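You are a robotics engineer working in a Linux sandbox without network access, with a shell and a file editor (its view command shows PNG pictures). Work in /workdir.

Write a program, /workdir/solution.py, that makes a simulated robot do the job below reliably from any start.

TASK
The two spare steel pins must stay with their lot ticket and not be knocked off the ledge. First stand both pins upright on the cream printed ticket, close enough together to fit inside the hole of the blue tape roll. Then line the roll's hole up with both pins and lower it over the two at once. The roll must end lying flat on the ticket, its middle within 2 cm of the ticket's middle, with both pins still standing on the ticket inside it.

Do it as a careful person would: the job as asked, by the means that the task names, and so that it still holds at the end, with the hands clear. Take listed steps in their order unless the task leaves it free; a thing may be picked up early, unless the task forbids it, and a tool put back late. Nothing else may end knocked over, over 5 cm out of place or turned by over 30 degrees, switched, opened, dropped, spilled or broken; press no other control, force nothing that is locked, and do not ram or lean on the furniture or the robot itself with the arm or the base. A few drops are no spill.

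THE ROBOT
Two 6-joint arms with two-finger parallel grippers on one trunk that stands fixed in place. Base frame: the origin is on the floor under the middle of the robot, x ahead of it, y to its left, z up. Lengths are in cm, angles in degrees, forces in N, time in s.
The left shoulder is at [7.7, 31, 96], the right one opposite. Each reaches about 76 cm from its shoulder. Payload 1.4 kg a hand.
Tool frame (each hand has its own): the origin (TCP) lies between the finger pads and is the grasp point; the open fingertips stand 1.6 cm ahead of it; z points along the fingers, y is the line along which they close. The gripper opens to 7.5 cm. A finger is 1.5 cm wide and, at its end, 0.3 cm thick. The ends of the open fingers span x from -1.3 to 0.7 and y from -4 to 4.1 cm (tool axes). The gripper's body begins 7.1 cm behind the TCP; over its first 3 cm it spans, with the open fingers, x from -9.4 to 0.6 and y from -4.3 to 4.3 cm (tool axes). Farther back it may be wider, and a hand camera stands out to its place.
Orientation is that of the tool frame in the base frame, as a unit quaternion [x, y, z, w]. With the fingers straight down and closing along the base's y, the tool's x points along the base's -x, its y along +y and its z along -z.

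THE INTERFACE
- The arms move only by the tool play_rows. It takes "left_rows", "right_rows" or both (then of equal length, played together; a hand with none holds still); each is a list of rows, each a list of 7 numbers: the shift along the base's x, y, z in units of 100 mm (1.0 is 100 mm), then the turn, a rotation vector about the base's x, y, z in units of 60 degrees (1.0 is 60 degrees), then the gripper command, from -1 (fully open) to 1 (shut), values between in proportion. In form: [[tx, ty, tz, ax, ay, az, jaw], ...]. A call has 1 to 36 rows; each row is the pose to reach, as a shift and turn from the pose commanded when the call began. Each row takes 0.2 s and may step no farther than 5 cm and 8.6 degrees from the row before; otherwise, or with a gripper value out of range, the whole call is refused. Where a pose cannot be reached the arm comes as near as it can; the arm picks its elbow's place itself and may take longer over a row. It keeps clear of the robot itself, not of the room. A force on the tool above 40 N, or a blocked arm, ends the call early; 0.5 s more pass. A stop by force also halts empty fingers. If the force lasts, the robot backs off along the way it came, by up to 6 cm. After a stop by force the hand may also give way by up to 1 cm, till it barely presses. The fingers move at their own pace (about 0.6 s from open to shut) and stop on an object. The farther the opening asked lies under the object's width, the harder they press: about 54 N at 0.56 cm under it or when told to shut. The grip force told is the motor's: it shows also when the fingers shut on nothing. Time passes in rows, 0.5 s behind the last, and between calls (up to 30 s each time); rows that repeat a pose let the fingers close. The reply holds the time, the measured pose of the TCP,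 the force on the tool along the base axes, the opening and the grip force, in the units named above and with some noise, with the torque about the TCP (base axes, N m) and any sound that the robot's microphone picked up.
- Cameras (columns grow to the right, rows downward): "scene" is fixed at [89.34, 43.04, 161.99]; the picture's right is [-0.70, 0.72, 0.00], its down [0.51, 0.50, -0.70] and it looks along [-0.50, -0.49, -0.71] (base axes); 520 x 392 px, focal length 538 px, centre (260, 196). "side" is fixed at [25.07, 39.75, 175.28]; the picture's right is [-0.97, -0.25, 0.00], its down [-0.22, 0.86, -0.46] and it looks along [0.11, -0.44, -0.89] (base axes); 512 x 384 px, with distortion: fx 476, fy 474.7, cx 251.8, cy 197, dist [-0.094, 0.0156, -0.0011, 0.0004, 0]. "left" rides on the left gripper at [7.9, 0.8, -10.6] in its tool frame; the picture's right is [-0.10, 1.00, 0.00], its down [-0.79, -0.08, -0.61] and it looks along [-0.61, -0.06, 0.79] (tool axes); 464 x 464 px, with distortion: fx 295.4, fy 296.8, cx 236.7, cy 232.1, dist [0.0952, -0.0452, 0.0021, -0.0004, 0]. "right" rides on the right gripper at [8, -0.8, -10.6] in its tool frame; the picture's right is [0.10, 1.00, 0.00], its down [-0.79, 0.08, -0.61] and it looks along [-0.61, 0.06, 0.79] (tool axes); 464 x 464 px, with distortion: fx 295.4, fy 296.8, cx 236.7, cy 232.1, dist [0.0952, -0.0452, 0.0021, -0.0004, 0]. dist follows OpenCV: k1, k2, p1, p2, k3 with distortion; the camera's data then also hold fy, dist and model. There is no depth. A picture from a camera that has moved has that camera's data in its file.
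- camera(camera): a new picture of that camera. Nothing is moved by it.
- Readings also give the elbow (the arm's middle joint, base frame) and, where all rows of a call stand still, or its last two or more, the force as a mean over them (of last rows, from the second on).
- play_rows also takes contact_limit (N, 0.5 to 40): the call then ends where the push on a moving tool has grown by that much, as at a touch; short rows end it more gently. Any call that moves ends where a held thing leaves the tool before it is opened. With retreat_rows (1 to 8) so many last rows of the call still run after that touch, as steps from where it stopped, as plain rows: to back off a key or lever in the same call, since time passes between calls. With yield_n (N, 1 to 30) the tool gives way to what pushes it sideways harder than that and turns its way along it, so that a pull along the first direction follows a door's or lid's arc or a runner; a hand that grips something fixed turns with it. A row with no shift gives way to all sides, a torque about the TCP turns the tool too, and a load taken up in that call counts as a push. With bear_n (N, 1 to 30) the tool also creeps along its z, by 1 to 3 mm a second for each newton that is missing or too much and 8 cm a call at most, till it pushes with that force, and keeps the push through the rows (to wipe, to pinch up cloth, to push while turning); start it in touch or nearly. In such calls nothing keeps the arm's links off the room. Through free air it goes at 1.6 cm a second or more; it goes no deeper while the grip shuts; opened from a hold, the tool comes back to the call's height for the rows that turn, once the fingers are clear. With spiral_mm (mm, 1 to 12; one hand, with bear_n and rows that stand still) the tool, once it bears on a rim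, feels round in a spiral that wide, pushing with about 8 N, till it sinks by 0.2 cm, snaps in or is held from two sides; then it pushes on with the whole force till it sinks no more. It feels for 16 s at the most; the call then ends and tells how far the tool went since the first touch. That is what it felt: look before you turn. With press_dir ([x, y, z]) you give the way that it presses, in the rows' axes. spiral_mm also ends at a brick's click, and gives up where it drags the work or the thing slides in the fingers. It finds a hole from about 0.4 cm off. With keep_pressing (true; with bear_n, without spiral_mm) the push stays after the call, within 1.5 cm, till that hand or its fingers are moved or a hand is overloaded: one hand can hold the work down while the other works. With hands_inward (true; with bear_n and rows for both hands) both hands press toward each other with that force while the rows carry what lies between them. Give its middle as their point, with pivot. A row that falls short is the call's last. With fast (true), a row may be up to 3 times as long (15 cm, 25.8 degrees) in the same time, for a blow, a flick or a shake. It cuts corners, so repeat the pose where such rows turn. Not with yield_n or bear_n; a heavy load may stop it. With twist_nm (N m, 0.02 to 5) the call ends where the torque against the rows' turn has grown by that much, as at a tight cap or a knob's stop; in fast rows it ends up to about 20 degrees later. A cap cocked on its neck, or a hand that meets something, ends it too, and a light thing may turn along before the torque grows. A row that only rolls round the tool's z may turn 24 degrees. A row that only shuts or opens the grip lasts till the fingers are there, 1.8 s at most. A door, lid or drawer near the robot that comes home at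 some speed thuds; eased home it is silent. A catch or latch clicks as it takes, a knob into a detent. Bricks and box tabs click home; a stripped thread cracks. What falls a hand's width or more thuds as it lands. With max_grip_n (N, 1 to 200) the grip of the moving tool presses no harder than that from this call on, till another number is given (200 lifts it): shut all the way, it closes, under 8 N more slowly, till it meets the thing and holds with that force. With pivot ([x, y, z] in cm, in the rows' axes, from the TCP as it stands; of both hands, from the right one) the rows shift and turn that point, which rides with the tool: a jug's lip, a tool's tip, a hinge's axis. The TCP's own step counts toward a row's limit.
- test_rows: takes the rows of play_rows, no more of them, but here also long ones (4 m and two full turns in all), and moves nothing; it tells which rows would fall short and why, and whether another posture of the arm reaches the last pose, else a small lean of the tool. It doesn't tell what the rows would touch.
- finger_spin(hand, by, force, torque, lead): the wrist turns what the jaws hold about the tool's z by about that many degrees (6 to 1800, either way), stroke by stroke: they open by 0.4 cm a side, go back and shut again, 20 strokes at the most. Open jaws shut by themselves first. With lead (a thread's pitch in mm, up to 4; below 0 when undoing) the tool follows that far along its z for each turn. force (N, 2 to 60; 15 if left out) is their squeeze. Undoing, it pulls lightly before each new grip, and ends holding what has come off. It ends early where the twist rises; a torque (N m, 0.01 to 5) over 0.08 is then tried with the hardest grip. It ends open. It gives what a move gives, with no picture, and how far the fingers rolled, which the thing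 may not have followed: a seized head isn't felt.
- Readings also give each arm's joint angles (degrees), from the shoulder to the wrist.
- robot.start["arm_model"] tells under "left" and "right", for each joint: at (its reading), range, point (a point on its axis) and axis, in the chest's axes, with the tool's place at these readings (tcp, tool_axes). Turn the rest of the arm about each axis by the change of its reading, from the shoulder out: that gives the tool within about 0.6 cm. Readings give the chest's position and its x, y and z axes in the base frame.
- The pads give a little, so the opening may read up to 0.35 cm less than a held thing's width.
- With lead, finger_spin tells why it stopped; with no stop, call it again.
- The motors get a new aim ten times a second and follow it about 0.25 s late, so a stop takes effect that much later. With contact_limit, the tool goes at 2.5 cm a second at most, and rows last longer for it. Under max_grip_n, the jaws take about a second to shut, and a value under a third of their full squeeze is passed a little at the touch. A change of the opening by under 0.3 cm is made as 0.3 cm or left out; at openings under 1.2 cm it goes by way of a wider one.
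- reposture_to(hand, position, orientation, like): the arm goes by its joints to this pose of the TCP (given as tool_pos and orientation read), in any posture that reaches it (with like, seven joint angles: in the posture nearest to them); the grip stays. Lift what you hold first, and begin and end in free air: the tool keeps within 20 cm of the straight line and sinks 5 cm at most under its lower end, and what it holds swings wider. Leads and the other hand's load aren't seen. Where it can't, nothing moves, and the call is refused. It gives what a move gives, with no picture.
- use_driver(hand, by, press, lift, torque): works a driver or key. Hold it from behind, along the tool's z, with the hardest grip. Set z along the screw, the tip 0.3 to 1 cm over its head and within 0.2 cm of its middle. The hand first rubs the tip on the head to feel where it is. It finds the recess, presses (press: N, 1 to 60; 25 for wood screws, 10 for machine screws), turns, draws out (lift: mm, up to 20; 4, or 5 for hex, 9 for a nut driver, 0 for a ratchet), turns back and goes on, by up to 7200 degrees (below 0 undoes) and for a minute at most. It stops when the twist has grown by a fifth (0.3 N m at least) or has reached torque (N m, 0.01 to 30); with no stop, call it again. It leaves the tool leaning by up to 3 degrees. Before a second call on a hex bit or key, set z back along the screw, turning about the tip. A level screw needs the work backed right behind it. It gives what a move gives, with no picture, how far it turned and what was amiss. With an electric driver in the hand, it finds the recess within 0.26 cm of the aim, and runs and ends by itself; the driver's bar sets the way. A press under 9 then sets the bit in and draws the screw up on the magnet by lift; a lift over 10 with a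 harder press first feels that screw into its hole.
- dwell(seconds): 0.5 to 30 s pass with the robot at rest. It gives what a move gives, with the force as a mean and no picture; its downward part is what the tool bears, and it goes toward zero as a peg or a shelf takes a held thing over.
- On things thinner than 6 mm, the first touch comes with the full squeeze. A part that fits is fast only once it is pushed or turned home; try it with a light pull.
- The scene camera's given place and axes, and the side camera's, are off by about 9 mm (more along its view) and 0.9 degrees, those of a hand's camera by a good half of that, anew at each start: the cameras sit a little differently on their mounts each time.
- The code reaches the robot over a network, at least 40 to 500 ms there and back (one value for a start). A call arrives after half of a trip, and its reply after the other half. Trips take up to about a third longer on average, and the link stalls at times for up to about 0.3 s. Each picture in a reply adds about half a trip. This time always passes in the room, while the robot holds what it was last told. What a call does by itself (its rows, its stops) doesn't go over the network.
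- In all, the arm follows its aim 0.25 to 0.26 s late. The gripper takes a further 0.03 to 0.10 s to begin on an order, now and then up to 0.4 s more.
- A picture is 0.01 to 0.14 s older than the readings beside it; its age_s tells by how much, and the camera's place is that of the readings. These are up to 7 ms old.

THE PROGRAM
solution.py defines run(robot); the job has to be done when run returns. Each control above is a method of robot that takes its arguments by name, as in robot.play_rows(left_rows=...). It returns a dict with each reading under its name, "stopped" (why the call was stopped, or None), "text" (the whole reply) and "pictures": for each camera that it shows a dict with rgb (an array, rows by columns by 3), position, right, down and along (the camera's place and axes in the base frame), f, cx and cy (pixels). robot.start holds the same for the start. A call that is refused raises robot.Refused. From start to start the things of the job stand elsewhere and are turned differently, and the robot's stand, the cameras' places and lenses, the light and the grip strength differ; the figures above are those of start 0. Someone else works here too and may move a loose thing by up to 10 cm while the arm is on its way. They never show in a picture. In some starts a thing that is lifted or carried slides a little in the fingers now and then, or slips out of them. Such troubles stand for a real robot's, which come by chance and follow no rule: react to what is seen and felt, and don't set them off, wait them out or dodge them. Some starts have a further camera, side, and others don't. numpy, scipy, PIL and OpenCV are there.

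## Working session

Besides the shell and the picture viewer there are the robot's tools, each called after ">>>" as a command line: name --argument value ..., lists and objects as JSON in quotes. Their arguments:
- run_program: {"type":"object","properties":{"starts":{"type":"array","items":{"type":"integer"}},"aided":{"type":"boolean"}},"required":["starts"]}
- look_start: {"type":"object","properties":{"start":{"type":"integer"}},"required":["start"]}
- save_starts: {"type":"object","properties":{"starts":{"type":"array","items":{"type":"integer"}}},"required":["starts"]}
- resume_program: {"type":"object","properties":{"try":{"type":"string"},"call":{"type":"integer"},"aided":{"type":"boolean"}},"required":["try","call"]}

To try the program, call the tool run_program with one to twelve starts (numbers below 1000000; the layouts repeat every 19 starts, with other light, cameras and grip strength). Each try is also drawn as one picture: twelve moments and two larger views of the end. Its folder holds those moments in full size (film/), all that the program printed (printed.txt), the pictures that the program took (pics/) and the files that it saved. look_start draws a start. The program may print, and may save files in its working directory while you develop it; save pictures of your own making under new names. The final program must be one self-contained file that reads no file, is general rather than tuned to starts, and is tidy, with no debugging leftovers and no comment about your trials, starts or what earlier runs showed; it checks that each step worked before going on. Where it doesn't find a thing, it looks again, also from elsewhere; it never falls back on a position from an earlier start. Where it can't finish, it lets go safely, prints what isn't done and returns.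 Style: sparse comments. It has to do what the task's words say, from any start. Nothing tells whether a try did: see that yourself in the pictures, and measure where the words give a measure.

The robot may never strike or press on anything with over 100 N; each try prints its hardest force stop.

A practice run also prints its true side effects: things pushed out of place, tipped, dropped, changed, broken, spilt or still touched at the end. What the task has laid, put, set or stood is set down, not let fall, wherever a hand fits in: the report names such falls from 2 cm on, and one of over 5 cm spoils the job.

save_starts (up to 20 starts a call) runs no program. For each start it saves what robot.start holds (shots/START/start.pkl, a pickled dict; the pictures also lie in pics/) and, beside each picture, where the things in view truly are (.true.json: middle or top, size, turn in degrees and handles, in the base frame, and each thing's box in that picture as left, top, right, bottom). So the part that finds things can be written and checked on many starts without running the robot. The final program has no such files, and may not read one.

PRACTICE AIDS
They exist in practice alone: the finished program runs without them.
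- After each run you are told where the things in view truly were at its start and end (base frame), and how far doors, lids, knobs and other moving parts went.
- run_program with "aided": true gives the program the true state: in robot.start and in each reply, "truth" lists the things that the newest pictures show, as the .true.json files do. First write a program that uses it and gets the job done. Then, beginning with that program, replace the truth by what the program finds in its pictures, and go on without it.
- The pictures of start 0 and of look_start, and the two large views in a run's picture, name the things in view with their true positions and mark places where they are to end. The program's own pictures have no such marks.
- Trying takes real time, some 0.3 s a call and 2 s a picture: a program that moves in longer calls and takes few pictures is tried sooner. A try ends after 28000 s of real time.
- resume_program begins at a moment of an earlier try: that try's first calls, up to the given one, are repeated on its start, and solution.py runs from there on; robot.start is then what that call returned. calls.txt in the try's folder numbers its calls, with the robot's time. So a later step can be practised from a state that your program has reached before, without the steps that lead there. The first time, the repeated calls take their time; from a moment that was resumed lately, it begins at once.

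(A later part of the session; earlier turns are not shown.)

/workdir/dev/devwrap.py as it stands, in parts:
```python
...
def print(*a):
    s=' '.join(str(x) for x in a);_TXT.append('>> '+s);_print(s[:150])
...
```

```bash
cd /workdir && cat src/e_job.py; cat dev/devwrap.py dev/build.sh dev/lib.py dev/ed.py
```

```text
SPACING = 3.0  # between the two pins' axes
LOW, HIGH = 1.5, 5.7  # a carried thing's height over the ledge, and when it passes over the pins
ABOVE = 7.1  # the tool's height at which the fingertips clear a standing pin
GRASP_HEIGHT = {'pin': 3.6, 'roll': 2.25}
GRIPPED = {'pin': (.6, 1.2), 'roll': (1.4, 2.3)}
OPENINGS = {'pin': (4.4, 3.0, 2.0), 'roll': (4.6, 3.6, 3.0)}
FOOTPRINT = {'pin': 1.5, 'roll': ROLL_R, 'ticket': 7}

Stance = namedtuple('Stance', 'cost yaw opening')
Plan = namedtuple('Plan', 'cost arm tilt side take put')


def grasp_pose(kind, xy, yaw, tilt, side):
    """A pin is pinched by its shank, the roll by its wall on the given side."""
    ahead = 1.6 * np.sin(tilt) - .5 * np.cos(tilt) + .4
    spot = xy - ahead * heading(yaw) + side * 4.65 * heading(yaw + np.pi / 2)
    return np.r_[spot, GRASP_HEIGHT[kind]], tool_frame(yaw, tilt)


def hand_points(opening):
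    """Points on the fingers and on the camera's housing, in the tool frame."""
    sections = ((1.6, -.65, .27), (.8, -1.4, .4), (0, -2.1, .55), (-1, -3, .75), (-2, -3.9, 1.1), (-3, -5.2, 1.5))
    fingers = [(x, side * (opening / 2 + y), z) for z, far, thick in sections
               for x in np.linspace(far, .5, 4) for y in (0, thick) for side in (1, -1)]
    ball = unit(grid(*[[-1, 0, 1.]] * 3).reshape(-1, 3))
    return np.r_[fingers, [8.5, 0, -11.4] + ball * [3, 3.8, 3]]


def clearance(points, obstacles):
    return np.min([np.full(points.shape[:-1], 9.)] + [thing.gap(points) for thing in obstacles], (0, -1))


class Job:
    def __init__(self, robot):
        self.robot = robot
        self.arms = [Arm(robot, 'left'), Arm(robot, 'right')]
        self.things = []
        self.ledge = None
        self.pin_line = None
        self.dropped = False

    # What is known

    def all(self, kind):
        return [thing for thing in self.things if thing.kind == kind]

    def one(self, kind):
        if not self.all(kind):
            raise Setback(f'lost sight of the {kind}')
        return self.all(kind)[0]

    def lacking(self):
        held = [arm.held.kind for arm in self.arms if arm.held]
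        return [kind for kind, count in (('ticket', 1), ('roll', 1), ('pin', 2))
                if len(self.all(kind)) + held.count(kind) < count]

    def obstacles(self, but=None):
        return [thing for thing in self.things if thing.kind != 'ticket' and thing is not but]

    def inset(self, spots):
        """How far spots lie within the ledge's long edges."""
        normal, near, far = self.ledge
        return np.minimum(spots @ normal - near, far - spots @ normal)

    def look(self, arm, within=34):
        for thing in self.things:
            thing.in_view = False
        found = arm.look(self.things, within)
        for kind in ('ticket', 'roll', 'pin'):
            new = [thing for thing in found if thing.kind == kind]
            pairs = sorted(((norm(a.xy - b.xy), a, b) for a in new for b in self.all(kind)), key=lambda p: p[0])
            for distance, thing, known in pairs:
                if thing not in new or known.in_view or (kind == 'pin' and distance > 5 and kind in self.lacking()):
                    continue
                if kind == 'ticket' and distance < 5:
                    for rider in self.obstacles():
                        if norm(rider.xy - known.xy) < 4:
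                            rider.xy[:] += thing.xy - known.xy
                known.place, known.lying, known.in_view = thing.place, thing.lying, True
                new.remove(thing)
            for thing in new:
                if kind in self.lacking():
                    thing.in_view = True
                    self.things.append(thing)
        self.note(arm)  # DEV

    def nearest_arm(self, xy):
        return min(self.arms, key=lambda arm: norm(xy - arm.foot))

    def look_at(self, xy, arm=None, height=11, swing=0):
        arm = arm or self.nearest_arm(xy)
        for other in self.arms:
            if other is not arm:
                other.park()
        yaw = bearing(xy - arm.foot) + swing
        for tilt in np.arange(8, 50, 7):
            pose = np.r_[xy - .25 * tilt * heading(yaw), height], tool_frame(yaw, tilt * DEG)
            if arm.reaches(*pose, 2):
                arm.rise(ABOVE)
                arm.grip(7.5)
                arm.move(*pose, 20)
                self.look(arm, 23 + height)
                return

    def hints(self):
        """Where the scene camera sees things; it is only good to a few cm."""
        shot = self.robot.camera(camera='scene')['pictures']['scene']
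        eye, axes = in_tool_frame(WORK_HEIGHT * UP, np.eye(3), shot)
        top = TopView(Picture(shot), eye, axes, 300)
        normal, near, far = top.ledge()
        hints = [(kind, place[:2])
                 for kind, options, least in (('ticket', top.tickets(), .45), ('roll', top.rolls(), .4),
                                              ('pin', top.pins(), .45))
                 for score, place in options
                 if score > least and near < place[:2] @ normal < far and abs(place[1]) < 52]
        return (normal, near, far), hints

    def search(self):
        """Look with the hands where the scene camera suggests, then all along the ledge."""
        for arm in self.arms:
            arm.park()
        (normal, near, far), hints = self.hints()
        self.ledge = self.ledge or (normal, near, far)
        for kind, xy in hints:
            if kind in self.lacking() and not any(norm(thing.xy - xy) < 3 for thing in self.all(kind)):
                self.look_at(xy)
        for kind, xy in hints:
            if kind == 'ticket' and self.all(kind) and norm(self.one(kind).xy - xy) < 9:
                shift = (self.one(kind).xy - xy) @ normal
                self.ledge = normal, near + shift, far + shift
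        normal, near, far = self.ledge
        for depth, swing, places in ((9, 0, (10, -10, 28, -28)), (20, .4, (0, 19, -19, 38, -38)),
                                     (5, -.4, (1, -19, 19, -38, 38))):
            for y in places:
                if self.lacking():
                    self.look_at(np.array([(near + depth - y * normal[1]) / normal[0], y]), None, 16, swing)
        if self.lacking():
            raise Setback('not found: ' + ', '.join(self.lacking()))

    # Planning

    def stance(self, arm, kind, xy, tilt, side, obstacles, spare):
        options = []
        for swing in np.arange(-60, 61, 15) * DEG:
            yaw = bearing(xy - arm.foot) + swing
            position, frame = grasp_pose(kind, xy, yaw, tilt, side)
            for rank, opening in enumerate(OPENINGS[kind]):
                gap = clearance(hand_points(opening) @ frame.T + position, obstacles)
                if gap > .25:
                    options.append(Stance((swing / .6) ** 2 + 5 * max(1.3 - gap, 0) ** 2 + .3 * rank, yaw, opening))
        failed = set()
        for option in sorted(options):
            position, frame = grasp_pose(kind, xy, option.yaw, tilt, side)
            if option.yaw not in failed and all(arm.reaches(position + h * UP, frame, spare) for h in (0, HIGH)):
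                return option
            failed.add(option.yaw)
        return None

    def plan(self, thing, goal, obstacles, tilts=(22, 28, 33), spare=2.5):
        """The easiest way for one arm to take a thing and put it at the goal, or None."""
        plans = []
        for arm in self.arms:
            farthest = max(norm(thing.xy - arm.foot), norm(goal - arm.foot))
            for side in (1, -1) if thing.kind == 'roll' else (0,):
                for tilt in tilts:
                    if farthest + spare > 54 + .4 * tilt:
                        continue
                    take = self.stance(arm, thing.kind, thing.xy, tilt * DEG, side, obstacles, spare)
                    put = take and self.stance(arm, thing.kind, goal, tilt * DEG, side, obstacles, spare)
                    if put:
                        behind = side * unit(thing.xy - goal) @ heading(put.yaw + np.pi / 2)
                        cost = take.cost + put.cost + ((tilt - 22) / 10) ** 2 + farthest / 10 + behind
                        plans.append(Plan(cost - .5 * (not arm.parked), arm, tilt * DEG, side, take, put))
        return min(plans, key=lambda plan: plan.cost, default=None)

    def free_spot(self, thing, goal):
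        """Room on the ledge from where the arm that reaches the goal best can fetch a thing."""
        spots = grid(np.arange(30, 70, 1.5), np.arange(-36, 37, 1.5)).reshape(-1, 2)
        room = self.inset(spots) - FOOTPRINT[thing.kind] + 1
        for other in self.things:
            if other is not thing:
                room = np.minimum(room, norm(spots - other.xy, axis=1) - FOOTPRINT[thing.kind] - FOOTPRINT[other.kind])
        stretch = np.max([norm(spots - self.nearest_arm(xy).foot, axis=1) for xy in (thing.xy, goal)], 0)
        cost = np.maximum(stretch, 48) + .15 * norm(spots - thing.xy, axis=1) + 3 * np.maximum(5 - room, 0) ** 2
        return spots[np.argmin(cost)]

    def choose(self, thing, goal):
        """A plan to the goal, else to a spot on the way, where the other arm takes over."""
        obstacles = self.obstacles(thing)
        plan = self.plan(thing, goal, obstacles)
        if plan:
            return plan, None
        spot = self.free_spot(thing, goal)
        stretched = (22, 28, 33, 39, 45), 1
        if self.nearest_arm(goal) is self.nearest_arm(thing.xy) or norm(spot - thing.xy) < 6:
            plan = self.plan(thing, goal, obstacles, *stretched)
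            if plan:
                return plan, None
        plan = self.plan(thing, spot, obstacles) or self.plan(thing, spot, obstacles, *stretched)
        if not plan:
            raise Setback(f'no way to reach the {thing.kind}')
        return plan, spot

    def slots(self):
        """The pins' two places, in line with the fingers that will bring the roll; the far one first."""
        middle = self.one('ticket').xy
        if self.pin_line is None:
            plan = self.plan(self.one('roll'), middle, [])
            self.pin_line = heading(plan.put.yaw if plan else bearing(middle - self.nearest_arm(middle).foot))
        return [middle + side * SPACING / 2 * self.pin_line for side in (1, -1)]

    def placed_pins(self):
        return [pin for slot in self.slots() for pin in self.all('pin') if not pin.lying and norm(pin.xy - slot) < .9]

    def free_slot(self):
        placed = self.placed_pins()
        if not placed:
            return self.slots()[0]
        return placed[0].xy + SPACING * unit(self.one('ticket').xy - placed[0].xy)

    def between_pins(self):
        placed = self.placed_pins()
        if len(placed) < 2:
            raise Setback('the pins no longer stand in their places')
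        return (placed[0].xy + placed[1].xy) / 2

    # Handling

    def pick(self, thing, plan):
        arm, planned = plan.arm, thing.xy.copy()

        def aim():
            return grasp_pose(thing.kind, thing.xy, plan.take.yaw, plan.tilt, plan.side)

        arm.grip(plan.take.opening)
        for height, within in ((ABOVE, .7), (GRASP_HEIGHT[thing.kind], .35)):
            for _ in range(3):
                position, frame = aim()
                arm.move(np.r_[position[:2], height], frame, 10 if height == ABOVE else 4)
                self.look(arm)
                if not thing.in_view or norm(thing.xy - planned) > 3:
                    raise Setback(f'the {thing.kind} is not where it was')
                if norm(np.r_[aim()[0][:2], height] - arm.pose()[0]) < within:
                    break
        arm.settle(*aim())
        position, frame = arm.pose()
        base, axis = thing.pose()
        arm.grip(0)
        least, most = GRIPPED[thing.kind]
        if not least < arm.width < most:
            arm.grip(plan.take.opening)
            raise Setback(f'the fingers did not get the {thing.kind} right')
        base = (base - position) @ frame
        base[1] = -4.6 * plan.side
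        arm.held = Held(thing.kind, base, axis @ frame)
        self.things.remove(thing)
        arm.move(position + LOW * UP, frame, 3)
        self.look(arm)

    @staticmethod
    def holding_pose(plan, xy, height, yaw):
        """The tool's pose that has the held thing upright with its foot at a place."""
        held, frame = plan.arm.held, tool_frame(yaw, plan.tilt)
        righting = np.cross(frame @ held.axis, UP)
        frame = rotation(unit(righting) * min(np.arcsin(norm(righting)), 15 * DEG)) @ frame
        radius = ROLL_R if held.kind == 'roll' else HEAD_R
        return np.r_[xy, height + radius * norm((frame @ held.axis)[:2])] - frame @ held.base, frame

    @staticmethod
    def whereabouts(arm):
        """The held thing's foot, and the hand's heading."""
        position, frame = arm.pose()
        return position + frame @ arm.held.base, bearing(frame[:, 1]) - np.pi / 2

    def route(self, plan, goal):
        """The next corner on a way round the other things, and the way's narrowest gap."""
        arm = plan.arm
        foot, yaw = self.whereabouts(arm)
        position, frame = self.holding_pose(plan, np.zeros(2), LOW, 0)
        radius = ROLL_R if arm.held.kind == 'roll' else HEAD_R
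        body = np.r_[hand_points(arm.width)[::3] @ frame.T + position, circle(radius, LOW, np.arange(24) * 15 * DEG)]
        corners = (foot[:2] + goal) / 2 + grid(*[np.arange(-18, 19, 3)] * 2).reshape(-1, 2)
        stretch = max(norm(foot[:2] - arm.foot), norm(goal - arm.foot), 52)
        usable = (self.inset(corners) > 4) & (norm(corners - arm.foot, axis=1) < stretch)
        corners = np.r_[[goal], corners[usable]]
        first, second = norm(corners - foot[:2], axis=1), norm(corners - goal, axis=1)
        share = np.linspace(0, 1, 31)
        gone = share * (first + second)[:, None]
        way = (foot[:2] + np.minimum(gone, first[:, None])[..., None] * unit(corners - foot[:2])[:, None]
               + np.maximum(gone - first[:, None], 0)[..., None] * unit(goal - corners)[:, None])
        turned = np.stack([body @ rotation((yaw + s * (plan.put.yaw - yaw)) * UP).T for s in share])
        gaps = clearance(turned + np.pad(way, ((0, 0), (0, 0), (0, 1)))[:, :, None], self.obstacles())
        cost = (first + second) * (1 + (np.maximum(3.5 - gaps, 0) ** 3).mean(1))
        best = np.argmin(cost + .5 * (second > 0) + 100 * ((first < 2.5) & (second > 0)))
        return corners[best], first[best] + second[best], gaps[best].min()

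    def carry(self, plan, goal):
        """Bring the held thing over goal() just clear of the ledge, looking after each short leg."""
        arm, planned = plan.arm, goal()
        for _ in range(14):
            foot, yaw = self.whereabouts(arm)
            if norm(goal() - planned) > 5 and not arm.reaches(*self.holding_pose(plan, goal(), LOW, plan.put.yaw), 0):
                break
            if norm(goal() - foot[:2]) < .6 and abs(plan.put.yaw - yaw) < 5 * DEG:
                return
            corner, length, gap = self.route(plan, goal())
            if gap < .2:
                break
            leg = min(norm(corner - foot[:2]), length if length < 5 else min(9, length - 3))
            spot = foot[:2] + leg * unit(corner - foot[:2])
            arm.move(*self.holding_pose(plan, spot, LOW, yaw + (plan.put.yaw - yaw) * min(leg / max(length - 3, leg, .1), 1)), 7)
            self.look(arm)
        raise Setback(f'no free way for the {arm.held.kind}')

    def hover(self, plan, goal, height, within):
        """Hold the thing over goal(), correcting from fresh pictures."""
        arm = plan.arm
        for attempt in range(4):
            pose = self.holding_pose(plan, goal(), height, plan.put.yaw)
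            if attempt and norm(pose[0] - arm.pose()[0]) < within:
                return
            if norm(pose[0] - arm.pose()[0]) > .5:
                arm.move(*pose, 4)
            arm.settle(*pose, within / 2, 2)
            self.look(arm)

    def set_down(self, plan, xy):
        arm = plan.arm
        pose = self.holding_pose(plan, xy, -.08, self.whereabouts(arm)[1])
        arm.move(*pose, 2)
        if arm.pose()[0][2] > pose[0][2] + .2:
            arm.settle(*pose, tries=1)
        thing = Thing(arm.held.kind, [*self.whereabouts(arm)[0][:2], 0])
        arm.held = None
        self.things.append(thing)
        arm.grip(plan.put.opening)
        arm.rise(ABOVE + .3)
        return thing

    def beside_pins(self, plan):
        """From the pins to where the roll waits, with the pins in the camera's view."""
        middle, here = self.between_pins(), self.whereabouts(plan.arm)[0][:2]
        options = []
        for swing in np.arange(-90, 91, 15) * DEG:
            offset = 10.5 * heading(plan.put.yaw - plan.side * np.pi / 2 + swing)
            cost = 10 * swing ** 2 + .5 * norm(middle + offset - here) + max(6 - self.inset(middle + offset), 0) ** 2
            if plan.arm.reaches(*self.holding_pose(plan, middle + offset, HIGH, plan.put.yaw), 1):
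                options.append((cost, tuple(offset)))
        if not options:
            raise Setback('no room beside the pins')
        return np.array(min(options)[1])

    def transfer(self, thing, goal):
        """Take a thing to goal(), or as far on the way as one arm can."""
        for _ in range(2):
            plan, spot = self.choose(thing, goal())
            if thing.in_view and not plan.arm.parked and norm(plan.arm.pose()[0][:2] - thing.xy) < 12:
                break
            self.look_at(thing.xy, plan.arm)
            if not thing.in_view:
                self.look_at(thing.xy, plan.arm, 15, .5)
            if not thing.in_view:
                self.things.remove(thing)
                raise Setback(f'the {thing.kind} is not where it was')
        else:
            return
        self.say(thing, plan, spot)  # DEV
        self.pick(thing, plan)
        if spot is not None:
            self.carry(plan, lambda: spot)
            self.set_down(plan, spot)
            self.look_at(spot, plan.arm)
            return
        if thing.kind == 'roll':
            offset = self.beside_pins(plan)
            self.carry(plan, lambda: goal() + offset)
            self.hover(plan, lambda: goal() + offset, HIGH, .4)
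            if not all(pin.in_view for pin in self.all('pin')):
                raise Setback('the pins are not in view')
            self.hover(plan, goal, HIGH, .35)
            self.hover(plan, goal, 3, .3)
        else:
            self.carry(plan, goal)
            if not self.one('ticket').in_view:
                self.things.remove(self.one('ticket'))
                raise Setback('the ticket is not where it was')
        self.hover(plan, goal, .8, .25)
        self.set_down(plan, goal())
        self.check_ticket(plan.arm)

    def check_ticket(self, arm):
        """See the ticket and all that should be on it; what isn't seen from any side is gone."""
        ticket = self.one('ticket')
        unseen = [thing for thing in self.things if norm(thing.xy - ticket.xy) < 6]
        for swing in (.5, -.5, 0):
            if unseen:
                self.look_at(ticket.xy, arm, 11, swing * np.sign(arm.foot[1]))
                unseen = [thing for thing in unseen if not thing.in_view]
        self.things = [thing for thing in self.things if thing not in unseen]

    def let_go(self):
        """Put down what is still held, and take the hands up."""
        for arm in self.arms:
            if arm.held and arm.width > GRIPPED[arm.held.kind][0] / 2:
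                foot, yaw = self.whereabouts(arm)
                tilt = np.arcsin(np.clip(arm.pose()[1][:2, 2] @ heading(yaw), -1, 1))
                stance = Stance(0, yaw, OPENINGS[arm.held.kind][-1])
                self.set_down(Plan(0, arm, tilt, 0, stance, stance), foot[:2])
            elif arm.held:
                kind, spot = arm.held.kind, self.whereabouts(arm)[0][:2]
                arm.held = None
                self.things.append(Thing(kind, [*spot, 0]))
            arm.rise(ABOVE + 1)

    def undone(self):
        """What the task still lacks."""
        if self.lacking():
            return ['not found: ' + ', '.join(self.lacking())]
        ticket, roll = self.one('ticket'), self.one('roll')
        standing = [pin for pin in self.all('pin') if not pin.lying and
                    (abs(rotation(-ticket.place[2] * UP)[:2, :2] @ (pin.xy - ticket.xy)) < TICKET_HALF - .5).all()]
        checks = {'both pins standing on the ticket': len(standing) == 2,
                  'both pins inside the roll': all(norm(pin.xy - roll.xy) < HOLE_R - .6 for pin in self.all('pin')),
                  'the roll lying on the middle of the ticket': norm(roll.xy - ticket.xy) < 1.5}
        return [name for name, holds in checks.items() if not holds]

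    def step(self):
        if self.lacking():
            self.search()
            return
        placed, roll, ticket = self.placed_pins(), self.one('roll'), self.one('ticket')
        if len(placed) < 2:
            loose = [pin for pin in self.all('pin') if pin not in placed]
            self.transfer(min(loose, key=lambda pin: norm(pin.xy - ticket.xy)), self.free_slot)
        else:
            self.transfer(roll, self.between_pins)

    def work(self):
        for _ in range(24):
            if not self.undone():
                break
            try:
                self.step()
            except Setback as setback:
                print('Setback:', setback)
                self.let_go()
        for arm in self.arms:
            arm.park()
        print('Not done: ' + '; '.join(self.undone()) if self.undone() else 'Done.')


def run(robot):
    Job(robot).work()


import pickle as _pickle, time as _time
_LOG=[];_TXT=[]
def _f(v): return np.array2string(np.asarray(v,float),precision=2,suppress_small=True,floatmode='fixed',separator=' ',max_line_width=200)
def _note(self,arm):
    import inspect
    tag='/'.join(f.function for f in inspect.stack(0)[2:4][::-1])
    cam=arm.camera;p,F=arm.pose();n=sum(1 for e in _LOG if e[0]=='camera')-1
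    s='#%d %s %-16s tcp%s st%s'%(n,arm.side[0],tag,_f(p),_f(np.r_[cam.state[0],cam.state[1:]/DEG]))
    if arm.held: s+=' held%s lean%.1f q%.2f'%(_f(p+F@arm.held.base),np.arccos(min(1,(F@arm.held.axis)[2]))/DEG,cam.held_quality)
    L=[cam.held_last] if arm.held else []
    for t in self.things:
        if t.in_view:
            c=[r for r in cam.trace if r[0]==t.kind and norm(r[2][3:5]-t.xy)<.7]
            b=max(c,key=lambda r:r[4]) if c else None
            s+=' %s%s%s'%('L' if t.lying else t.kind[0],_f(t.xy),'q%.2f/%.2f'%(b[4],b[3]) if b else '')
            if b: L.append(b[-1])
    _LOG[-1][2]['tag']=tag;_LOG[-1][2]['fits']=L;_TXT.append(s)
def _say(self,thing,plan,spot):
    s='%s %s by %s tilt %.0f side %d take %.0f/%.1f put %.0f/%.1f spot %s'%(thing.kind,_f(thing.xy),plan.arm.side,plan.tilt/DEG,plan.side,plan.take.yaw/DEG,plan.take.opening,plan.put.yaw/DEG,plan.put.opening,spot)
    print(s)
Job.note=_note;Job.say=_say
_mh=HandCamera.measure_held
def _mh2(self,held):
    self.held_quality=q=_mh(self,held);self.held_last=self.picture.last;return q
HandCamera.measure_held=_mh2
_print=print
def print(*a):
    s=' '.join(str(x) for x in a);_TXT.append('>> '+s);_print(s[:150])
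class _Logged:
    def __init__(self, robot):
        self._r = robot; self.start = robot.start; self.Refused = robot.Refused
        _LOG.append(('start', {}, robot.start))
    def __getattr__(self, name):
        f = getattr(self._r, name)
        def call(*a, **k):
            out = f(*a, **k)
            _LOG.append((name, k, out))
            if name=='play_rows':
                side='left' if 'left_rows' in k else 'right'
                _TXT.append('     call %d %s n%d %s f%s w%.2f %s'%(len(_LOG)-1,side[0],len(k[side+'_rows']),_f(out[side+'_tool_pos']),_f(out[side+'_force']),out[side+'_width'],out['stopped'] or ''))
            return out
        return call
_run = run
def run(robot):
    t=_time.process_time()
    try:
        _run(_Logged(robot))
    finally:
        _print('cpu %.0f'%(_time.process_time()-t))
        with open('log.pkl', 'wb') as f: _pickle.dump(_LOG, f)
        with open('trace.txt','w') as f: f.write('\n'.join(_TXT)+'\n')
#!/bin/bash
cd /workdir
if [ "$1" = final ]; then cat src/*.py | grep -v '# DEV$' > solution.py
else cat src/*.py dev/devwrap.py $1 > solution.py; fi
python -c "import ast;ast.parse(open('solution.py').read())" && wc -l solution.py
import sys,pickle,json,time,glob,os
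exec(''.join(open(f).read() for f in sorted(glob.glob('src/*.py'))))
np.set_printoptions(precision=2,suppress=True,linewidth=220,floatmode='fixed',sign=' ')
def newcam(st,side):
    return HandCamera(np.array(st[side+'_tool_pos']),Rotation.from_quat(st[side+'_orientation']).as_matrix(),st['pictures'][side])
def draw(rgb,lasts,scale=2):
    im=cv2.resize(rgb,None,fx=scale,fy=scale,interpolation=cv2.INTER_CUBIC).copy()
    for uv,n,off,w,res,seen in lasts:
        for p,ww,r,s in zip(uv,w,res,seen):
            if s: cv2.circle(im,tuple(np.round((p+.5)*scale-.5).astype(int).tolist()),1,(0,255,0) if ww>.3 and abs(r)<1 else (255,0,0),-1)
    return im
def sheet(T,cols,out='view/a.png'):
    T=T+[T[0]*0]*(-len(T)%cols)
    cv2.imwrite(out,np.vstack([np.hstack(T[i:i+cols]) for i in range(0,len(T),cols)])[...,::-1])
NAME={'pin':'pin','roll':'tape','ticket':'ticket'}
def sub(f,a,b):
    f='/workdir/src/'+f+'.py'; s=open(f).read(); assert s.count(a)==1,(f,s.count(a),a); open(f,'w').write(s.replace(a,b))
def between(f,a,b,new):
    f='/workdir/src/'+f+'.py'; s=open(f).read(); assert s.count(a)==1,(f,s.count(a),a); i=s.index(a); j=s.index(b,i) if b else len(s); open(f,'w').write(s[:i]+new+s[j:])
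```

```bash
cd /workdir && cat dev/ev5.py dev/tmp.py dev/show.py dev/ev1.py; ls runs; ls shots; cat shots/3/pics/*scene*.true.json | head -c 2500
```

```text
exec(open('dev/lib.py').read())
# free detection on pictures of runs where nothing has moved yet, and on start pictures
def report(name,cam,T):
    F=cam.find([],40);s=''
    eye,A=cam.view();hid=cam.picture.hidden.copy()
    for t in T:
        k=[k for k in NAME if NAME[k] in t['name']]
        if not k: continue
        k=k[0];c=np.array(t['centre'][:2]);th=Thing(k,[*c,np.radians(t['yaw'])])
        cam.picture.hidden[:]=0;e,a=cam.mount;cam.picture.hide([(so-e)@a.T for so in finger_solids(7.49)]);cam.picture.hidden[324:]=1
        vis=cam.picture.shows(cam.picture.pixels(seen_from(th.outline(th.place,eye),eye,A)[:,:3])).mean()
        got=[f for f in F if f.kind==k and norm(f.xy-c)<4]
        tr=[r for r in cam.trace if r[0]==k and norm(r[2][3:5]-c)<4];q=max([r[4] for r in tr]+[0])
        if vis>.75 and norm(np.r_[c,0]-eye)<36:
            Q[k].append(q)
            if not got: s+=' MISS %s vis%.2f q%.2f'%(k,vis,q)
        for f in got:
            if k=='ticket' and abs((f.place[2]-th.place[2]+np.pi/2)%np.pi-np.pi/2)>.2: s+=' TURN'
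    for f in F:
        if min(norm(np.array(t['centre'][:2])-f.xy) for t in T if NAME[f.kind] in t['name'])>4.5: s+=' FALSE %s %s'%(f.kind,f.xy)
    for r in cam.trace:
        if r[3]>.5 and min(norm(np.array(t['centre'][:2])-r[2][3:5]) for t in T if NAME[r[0]] in t['name'])>4.5: B[r[0]].append(r[4])
    if s: print(name,s)
Q={k:[] for k in NAME};B={k:[0] for k in NAME}
for i in range(20):
    st=pickle.load(open(f'shots/{i}/start.pkl','rb'));T=json.load(open(f'shots/{i}/pics/000_scene.true.json'))['things']
    for side in ('left','right'):
        cam=newcam(st,side);cam.take(st['pictures'][side],7.49);report('shot %d %s'%(i,side),cam,T)
for run,n in (('009_start3',16),('009_start5',19),('009_start6',8),('009_start4',5),('009_start2',5),('009_start0',5)):
    log=pickle.load(open(f'runs/{run}/log.pkl','rb'));st=log[0][2];last=st;i=-1
    T=json.load(open(f'shots/{run[9:]}/pics/000_scene.true.json'))['things']
    for nn,k,r in log[1:]:
        if 'left_tool_pos' in r:last=r
        if nn!='camera':continue
        i+=1;side=k['camera']
        if side=='scene' or i>n or last[side+'_width']<4: continue
        cam=newcam(st,side);cam.take(st['pictures'][side],7.49);cam.take(r['pictures'][side],last[side+'_width']);report('%s %d'%(run,i),cam,T)
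for k in Q: print(k,len(Q[k]),np.percentile(Q[k],[0,5,20,50]),'false',np.sort(B[k])[-4:])
exec(open('dev/lib.py').read())
def get(name):
    a,b=name.split()
    if b in('left','right'):
        st=pickle.load(open(f'shots/{a}/start.pkl','rb'));cam=newcam(st,b);cam.take(st['pictures'][b],7.49);return cam,st['pictures'][b]['rgb']
    log=pickle.load(open(f'runs/{a}/log.pkl','rb'));st=log[0][2];last=st;i=-1
    for nn,k,r in log[1:]:
        if 'left_tool_pos' in r:last=r
        if nn=='camera':
            i+=1;side=k['camera']
            if i==int(b):
                cam=newcam(st,side);cam.take(st['pictures'][side],7.49);cam.take(r['pictures'][side],last[side+'_width']);return cam,r['pictures'][side]['rgb']
T=[]
for n in sys.argv[1:]:
    cam,rgb=get(n);F=cam.find([],40);print(n,np.r_[cam.state[0],cam.state[1:]/DEG],[f.kind for f in F])
    for k,sl,x,seen,q,m,_ in cam.trace:
        if q>.15: print('   ',k,x[3:5],'seen %.2f q %.2f m %.1f'%(seen,q,m))
    T.append(draw(rgb,[t[-1] for t in cam.trace if t[4]>.15],1.4)[:470])
sheet(T,3)
exec(open('dev/lib.py').read())
run=sys.argv[1];ids=[int(a) for a in sys.argv[2:]]
log=pickle.load(open(f'runs/{run}/log.pkl','rb'));C=[r for n,k,r in log if n=='camera']
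T=[]
for i in ids:
    r=C[i];rgb=list(r['pictures'].values())[0]['rgb']
    im=cv2.resize(draw(rgb,r.get('fits',[]),1)[:350],(464,350));cv2.putText(im,'%d %s'%(i,r.get('tag','')),(5,20),0,.5,(255,0,0),1);T.append(im)
sheet(T,min(4,len(T)))
import sys,pickle,json,time,glob,os
exec(open('src/a_head.py').read()+open('src/b_pic.py').read())
np.set_printoptions(precision=2,suppress=True,linewidth=200,floatmode='fixed',sign=' ')
ids=[int(a) for a in sys.argv[1:]] or sorted(int(d) for d in os.listdir('shots'))
for i in ids:
    s=pickle.load(open(f'shots/{i}/start.pkl','rb'))['pictures']['scene']
    T=json.load(open(f'shots/{i}/pics/000_scene.true.json'))['things']
    pic=Picture(s);eye=np.array(s['position'])-WORK_HEIGHT*UP;A=np.array([s['right'],s['down'],s['along']])
    tv=TopView(pic,eye,A,250);t=time.time()
    n,near,far=tv.ledge();t1=time.time()
    out='%2d ledge %5.1f %4.1f %4.1f |'%(i,bearing(n)/DEG,near,far-near);ts=[t1-t]
    for name,f in (('tape',tv.rolls),('ticket',tv.tickets),('pin',tv.pins)):
        t=time.time();c=f();ts.append(time.time()-t)
        tr=np.array([t['centre'][:2] for t in T if name in t['name']])
        for sc,p in c:
            if near-1<p[:2]@n<far+1:
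                d=norm(tr-p[:2],axis=1).min()
                out+=' %.2f%s'%(sc,'*' if d<4 else '(%.0f,%.0f)'%(p[0],p[1]))
        out+=' |'
    print(out)
print(ts)
002_start0
003_start0
003_start1
004_start1
004_start2
005_start0
005_start1
005_start2
005_start3
006_start1
007_start1
008_start0
008_start1
009_start0
009_start2
009_start3
009_start4
009_start5
009_start6
0
1
10
11
12
13
14
15
16
17
18
19
2
3
4
5
6
7
8
9
{"time_s": 0.0, "things": [{"name": "spare jack pin", "centre": [37.1, 11.9, 77.7], "size": [2.0, 2.0, 4.5], "yaw": 93.0, "tilt": 0, "foot_top_z": [75.5, 80.0], "box": [240, 304, 251, 324]}, {"name": "lot ticket", "centre": [53.9, 1.7, 75.5], "size": [12.0, 7.5, 0.1], "yaw": -34.0, "tilt": 0, "foot_top_z": [75.5, 75.6], "box": [117, 262, 190, 312]}, {"name": "spare jack pin", "centre": [37.5, -17.8, 77.7], "size": [2.0, 2.0, 4.5], "yaw": -180.0, "tilt": 0, "foot_top_z": [75.5, 80.0], "box": [221, 192, 230, 210]}, {"name": "masking tape", "centre": [57.1, -24.6, 76.7], "size": [11.2, 11.2, 2.5], "yaw": 123.0, "tilt": 0, "foot_top_z": [75.5, 78.0], "box": [111, 171, 162, 213]}]}
```

View /workdir/start0/pics/000_scene.png

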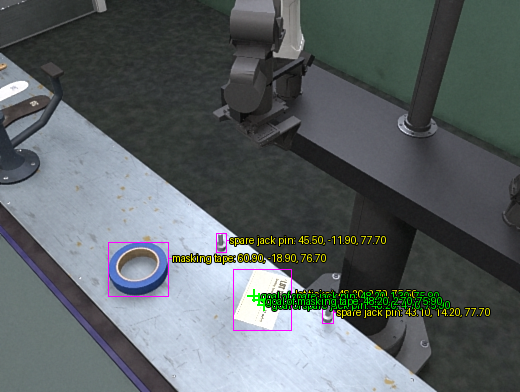

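```bash
cd /workdir && python dev/tmp.py "3 right" "10 right" "009_start3 13" "009_start6 5" "009_start5 5" && for i in $(seq 0 18); do python - <<EOF
import json
T=json.load(open('shots/$i/pics/000_scene.true.json'))['things']
print($i,[(t['name'].split()[-1],t['centre'][:2],t['tilt']) for t in T])
EOF
done
```

```text
3 right [ 75.50   0.00   0.00] []
    roll [ 56.79 -24.92] seen 0.47 q 0.99 m 0.3
    ticket [ 42.53 -10.15] seen 1.00 q 0.20 m 0.0
    ticket [ 39.14 -29.92] seen 1.00 q 0.21 m 10.3
    pin [ 49.92 -30.06] seen 1.00 q 0.17 m 0.0
    pin [ 38.96 -17.78] seen 1.00 q 0.20 m 0.1
10 right [74.60 -2.03  1.87] ['roll']
    roll [ 61.55 -15.51] seen 0.80 q 0.98 m 1.4
    ticket [47.33 -4.39] seen 0.82 q 0.25 m 0.0
    ticket [ 46.31 -33.71] seen 0.87 q 0.25 m 0.0
    ticket [ 47.14 -10.01] seen 0.80 q 0.26 m 0.0
009_start3 13 [75.90 -4.27 -4.02] ['ticket']
    ticket [ 53.08   1.85] seen 1.00 q 1.00 m 3.9
    ticket [39.71 -1.30] seen 0.51 q 0.43 m 0.4
    ticket [ 59.20  25.71] seen 0.67 q 0.50 m 0.4
    ticket [ 59.20  25.71] seen 0.67 q 0.50 m 0.4
    pin [ 51.64   5.82] seen 1.00 q 0.57 m 0.0
    pin [ 52.71   4.05] seen 1.00 q 0.54 m 2.0
009_start6 5 [ 75.98   1.16   4.41] ['ticket']
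    ticket [ 53.06  12.93] seen 0.62 q 0.97 m 2.5
    ticket [ 66.31  20.46] seen 0.65 q 0.26 m 0.2
    pin [ 54.68  12.79] seen 1.00 q 0.24 m 1.2
    pin [ 57.77  13.32] seen 1.00 q 0.19 m 0.5
    pin [ 68.14  27.26] seen 1.00 q 0.22 m 0.2
    pin [ 48.29  27.48] seen 1.00 q 0.31 m 0.6
    pin [ 68.25  25.97] seen 1.00 q 0.21 m 0.3
    pin [ 66.72   4.56] seen 0.85 q 0.17 m 0.0
009_start5 5 [ 75.92   2.12   2.50] ['pin']
    ticket [ 43.63 -10.67] seen 0.71 q 0.29 m 0.2
    pin [ 56.01   8.40] seen 1.00 q 0.29 m 0.2
    pin [ 37.75  10.79] seen 1.00 q 0.83 m 1.3
    pin [ 55.98   5.42] seen 1.00 q 0.31 m 0.1
    pin [ 61.45  21.82] seen 1.00 q 0.16 m 0.2
    pin [ 66.47  19.00] seen 1.00 q 0.16 m 0.4
0 [('pin', [43.1, 14.2], 0), ('ticket', [48.2, 2.7], 0), ('pin', [45.5, -11.9], 0), ('tape', [60.9, -18.9], 0)]
1 [('pin', [41.1, 31.1], 0), ('ticket', [52.9, 25.7], 0), ('pin', [49.1, -3.9], 0), ('tape', [57.3, -19.9], 0)]
2 [('pin', [50.8, 10.9], 0), ('ticket', [58.1, -4.1], 0), ('pin', [46.5, -19.3], 0), ('tape', [40.2, -29.5], 0)]
3 [('pin', [37.1, 11.9], 0), ('ticket', [53.9, 1.7], 0), ('pin', [37.5, -17.8], 0), ('tape', [57.1, -24.6], 0)]
4 [('pin', [41.5, 5.3], 0), ('ticket', [53.5, 10.9], 0), ('pin', [38.0, -16.6], 0), ('tape', [56.2, -10.3], 0)]
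5 [('pin', [37.8, 11.7], 0), ('ticket', [57.5, 9.8], 0), ('pin', [38.9, -13.9], 0), ('tape', [51.2, -27.0], 0)]
6 [('pin', [48.9, 27.4], 0), ('ticket', [52.5, 13.5], 0), ('pin', [40.4, -8.9], 0), ('tape', [51.2, -13.3], 0)]
7 [('pin', [42.1, 0.3], 0), ('ticket', [53.3, 2.4], 0), ('pin', [42.5, -17.0], 0), ('tape', [38.8, -35.8], 0)]
8 [('pin', [38.4, 8.4], 0), ('ticket', [50.0, 13.0], 0), ('pin', [48.8, -10.3], 0), ('tape', [39.7, -21.7], 0)]
9 [('pin', [34.1, 10.9], 0), ('ticket', [51.0, 16.2], 0), ('pin', [38.0, 0.6], 0), ('tape', [46.1, -21.8], 0)]
10 [('pin', [55.5, 14.7], 0), ('ticket', [55.3, 2.4], 0), ('pin', [42.4, -17.1], 0), ('tape', [61.6, -14.7], 0)]
11 [('pin', [41.5, 15.0], 0), ('ticket', [50.9, 13.1], 0), ('pin', [52.5, 0.0], 0), ('tape', [45.5, -16.8], 0)]
12 [('pin', [41.2, 15.8], 0), ('ticket', [55.1, 17.3], 0), ('pin', [39.2, -19.1], 0), ('tape', [57.1, -19.1], 0)]
13 [('pin', [58.0, 5.6], 0), ('ticket', [49.6, 5.0], 0), ('pin', [45.0, -18.6], 0), ('tape', [51.0, -37.8], 0)]
14 [('pin', [57.1, 16.9], 0), ('ticket', [41.8, 11.9], 0), ('pin', [38.6, -7.4], 0), ('tape', [46.0, -27.0], 0)]
15 [('pin', [38.8, 19.6], 0), ('ticket', [45.9, 2.6], 0), ('pin', [41.6, -17.1], 0), ('tape', [55.1, -19.8], 0)]
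16 [('pin', [50.6, 37.5], 0), ('ticket', [54.6, 28.4], 0), ('pin', [40.3, 1.6], 0), ('tape', [56.0, -14.7], 0)]
17 [('pin', [44.6, 16.4], 0), ('ticket', [60.3, 13.4], 0), ('pin', [39.9, 2.7], 0), ('tape', [53.9, -7.2], 0)]
18 [('pin', [34.7, 13.8], 0), ('ticket', [48.6, 17.6], 0), ('pin', [34.3, 1.1], 0), ('tape', [46.3, -14.8], 0)]
```

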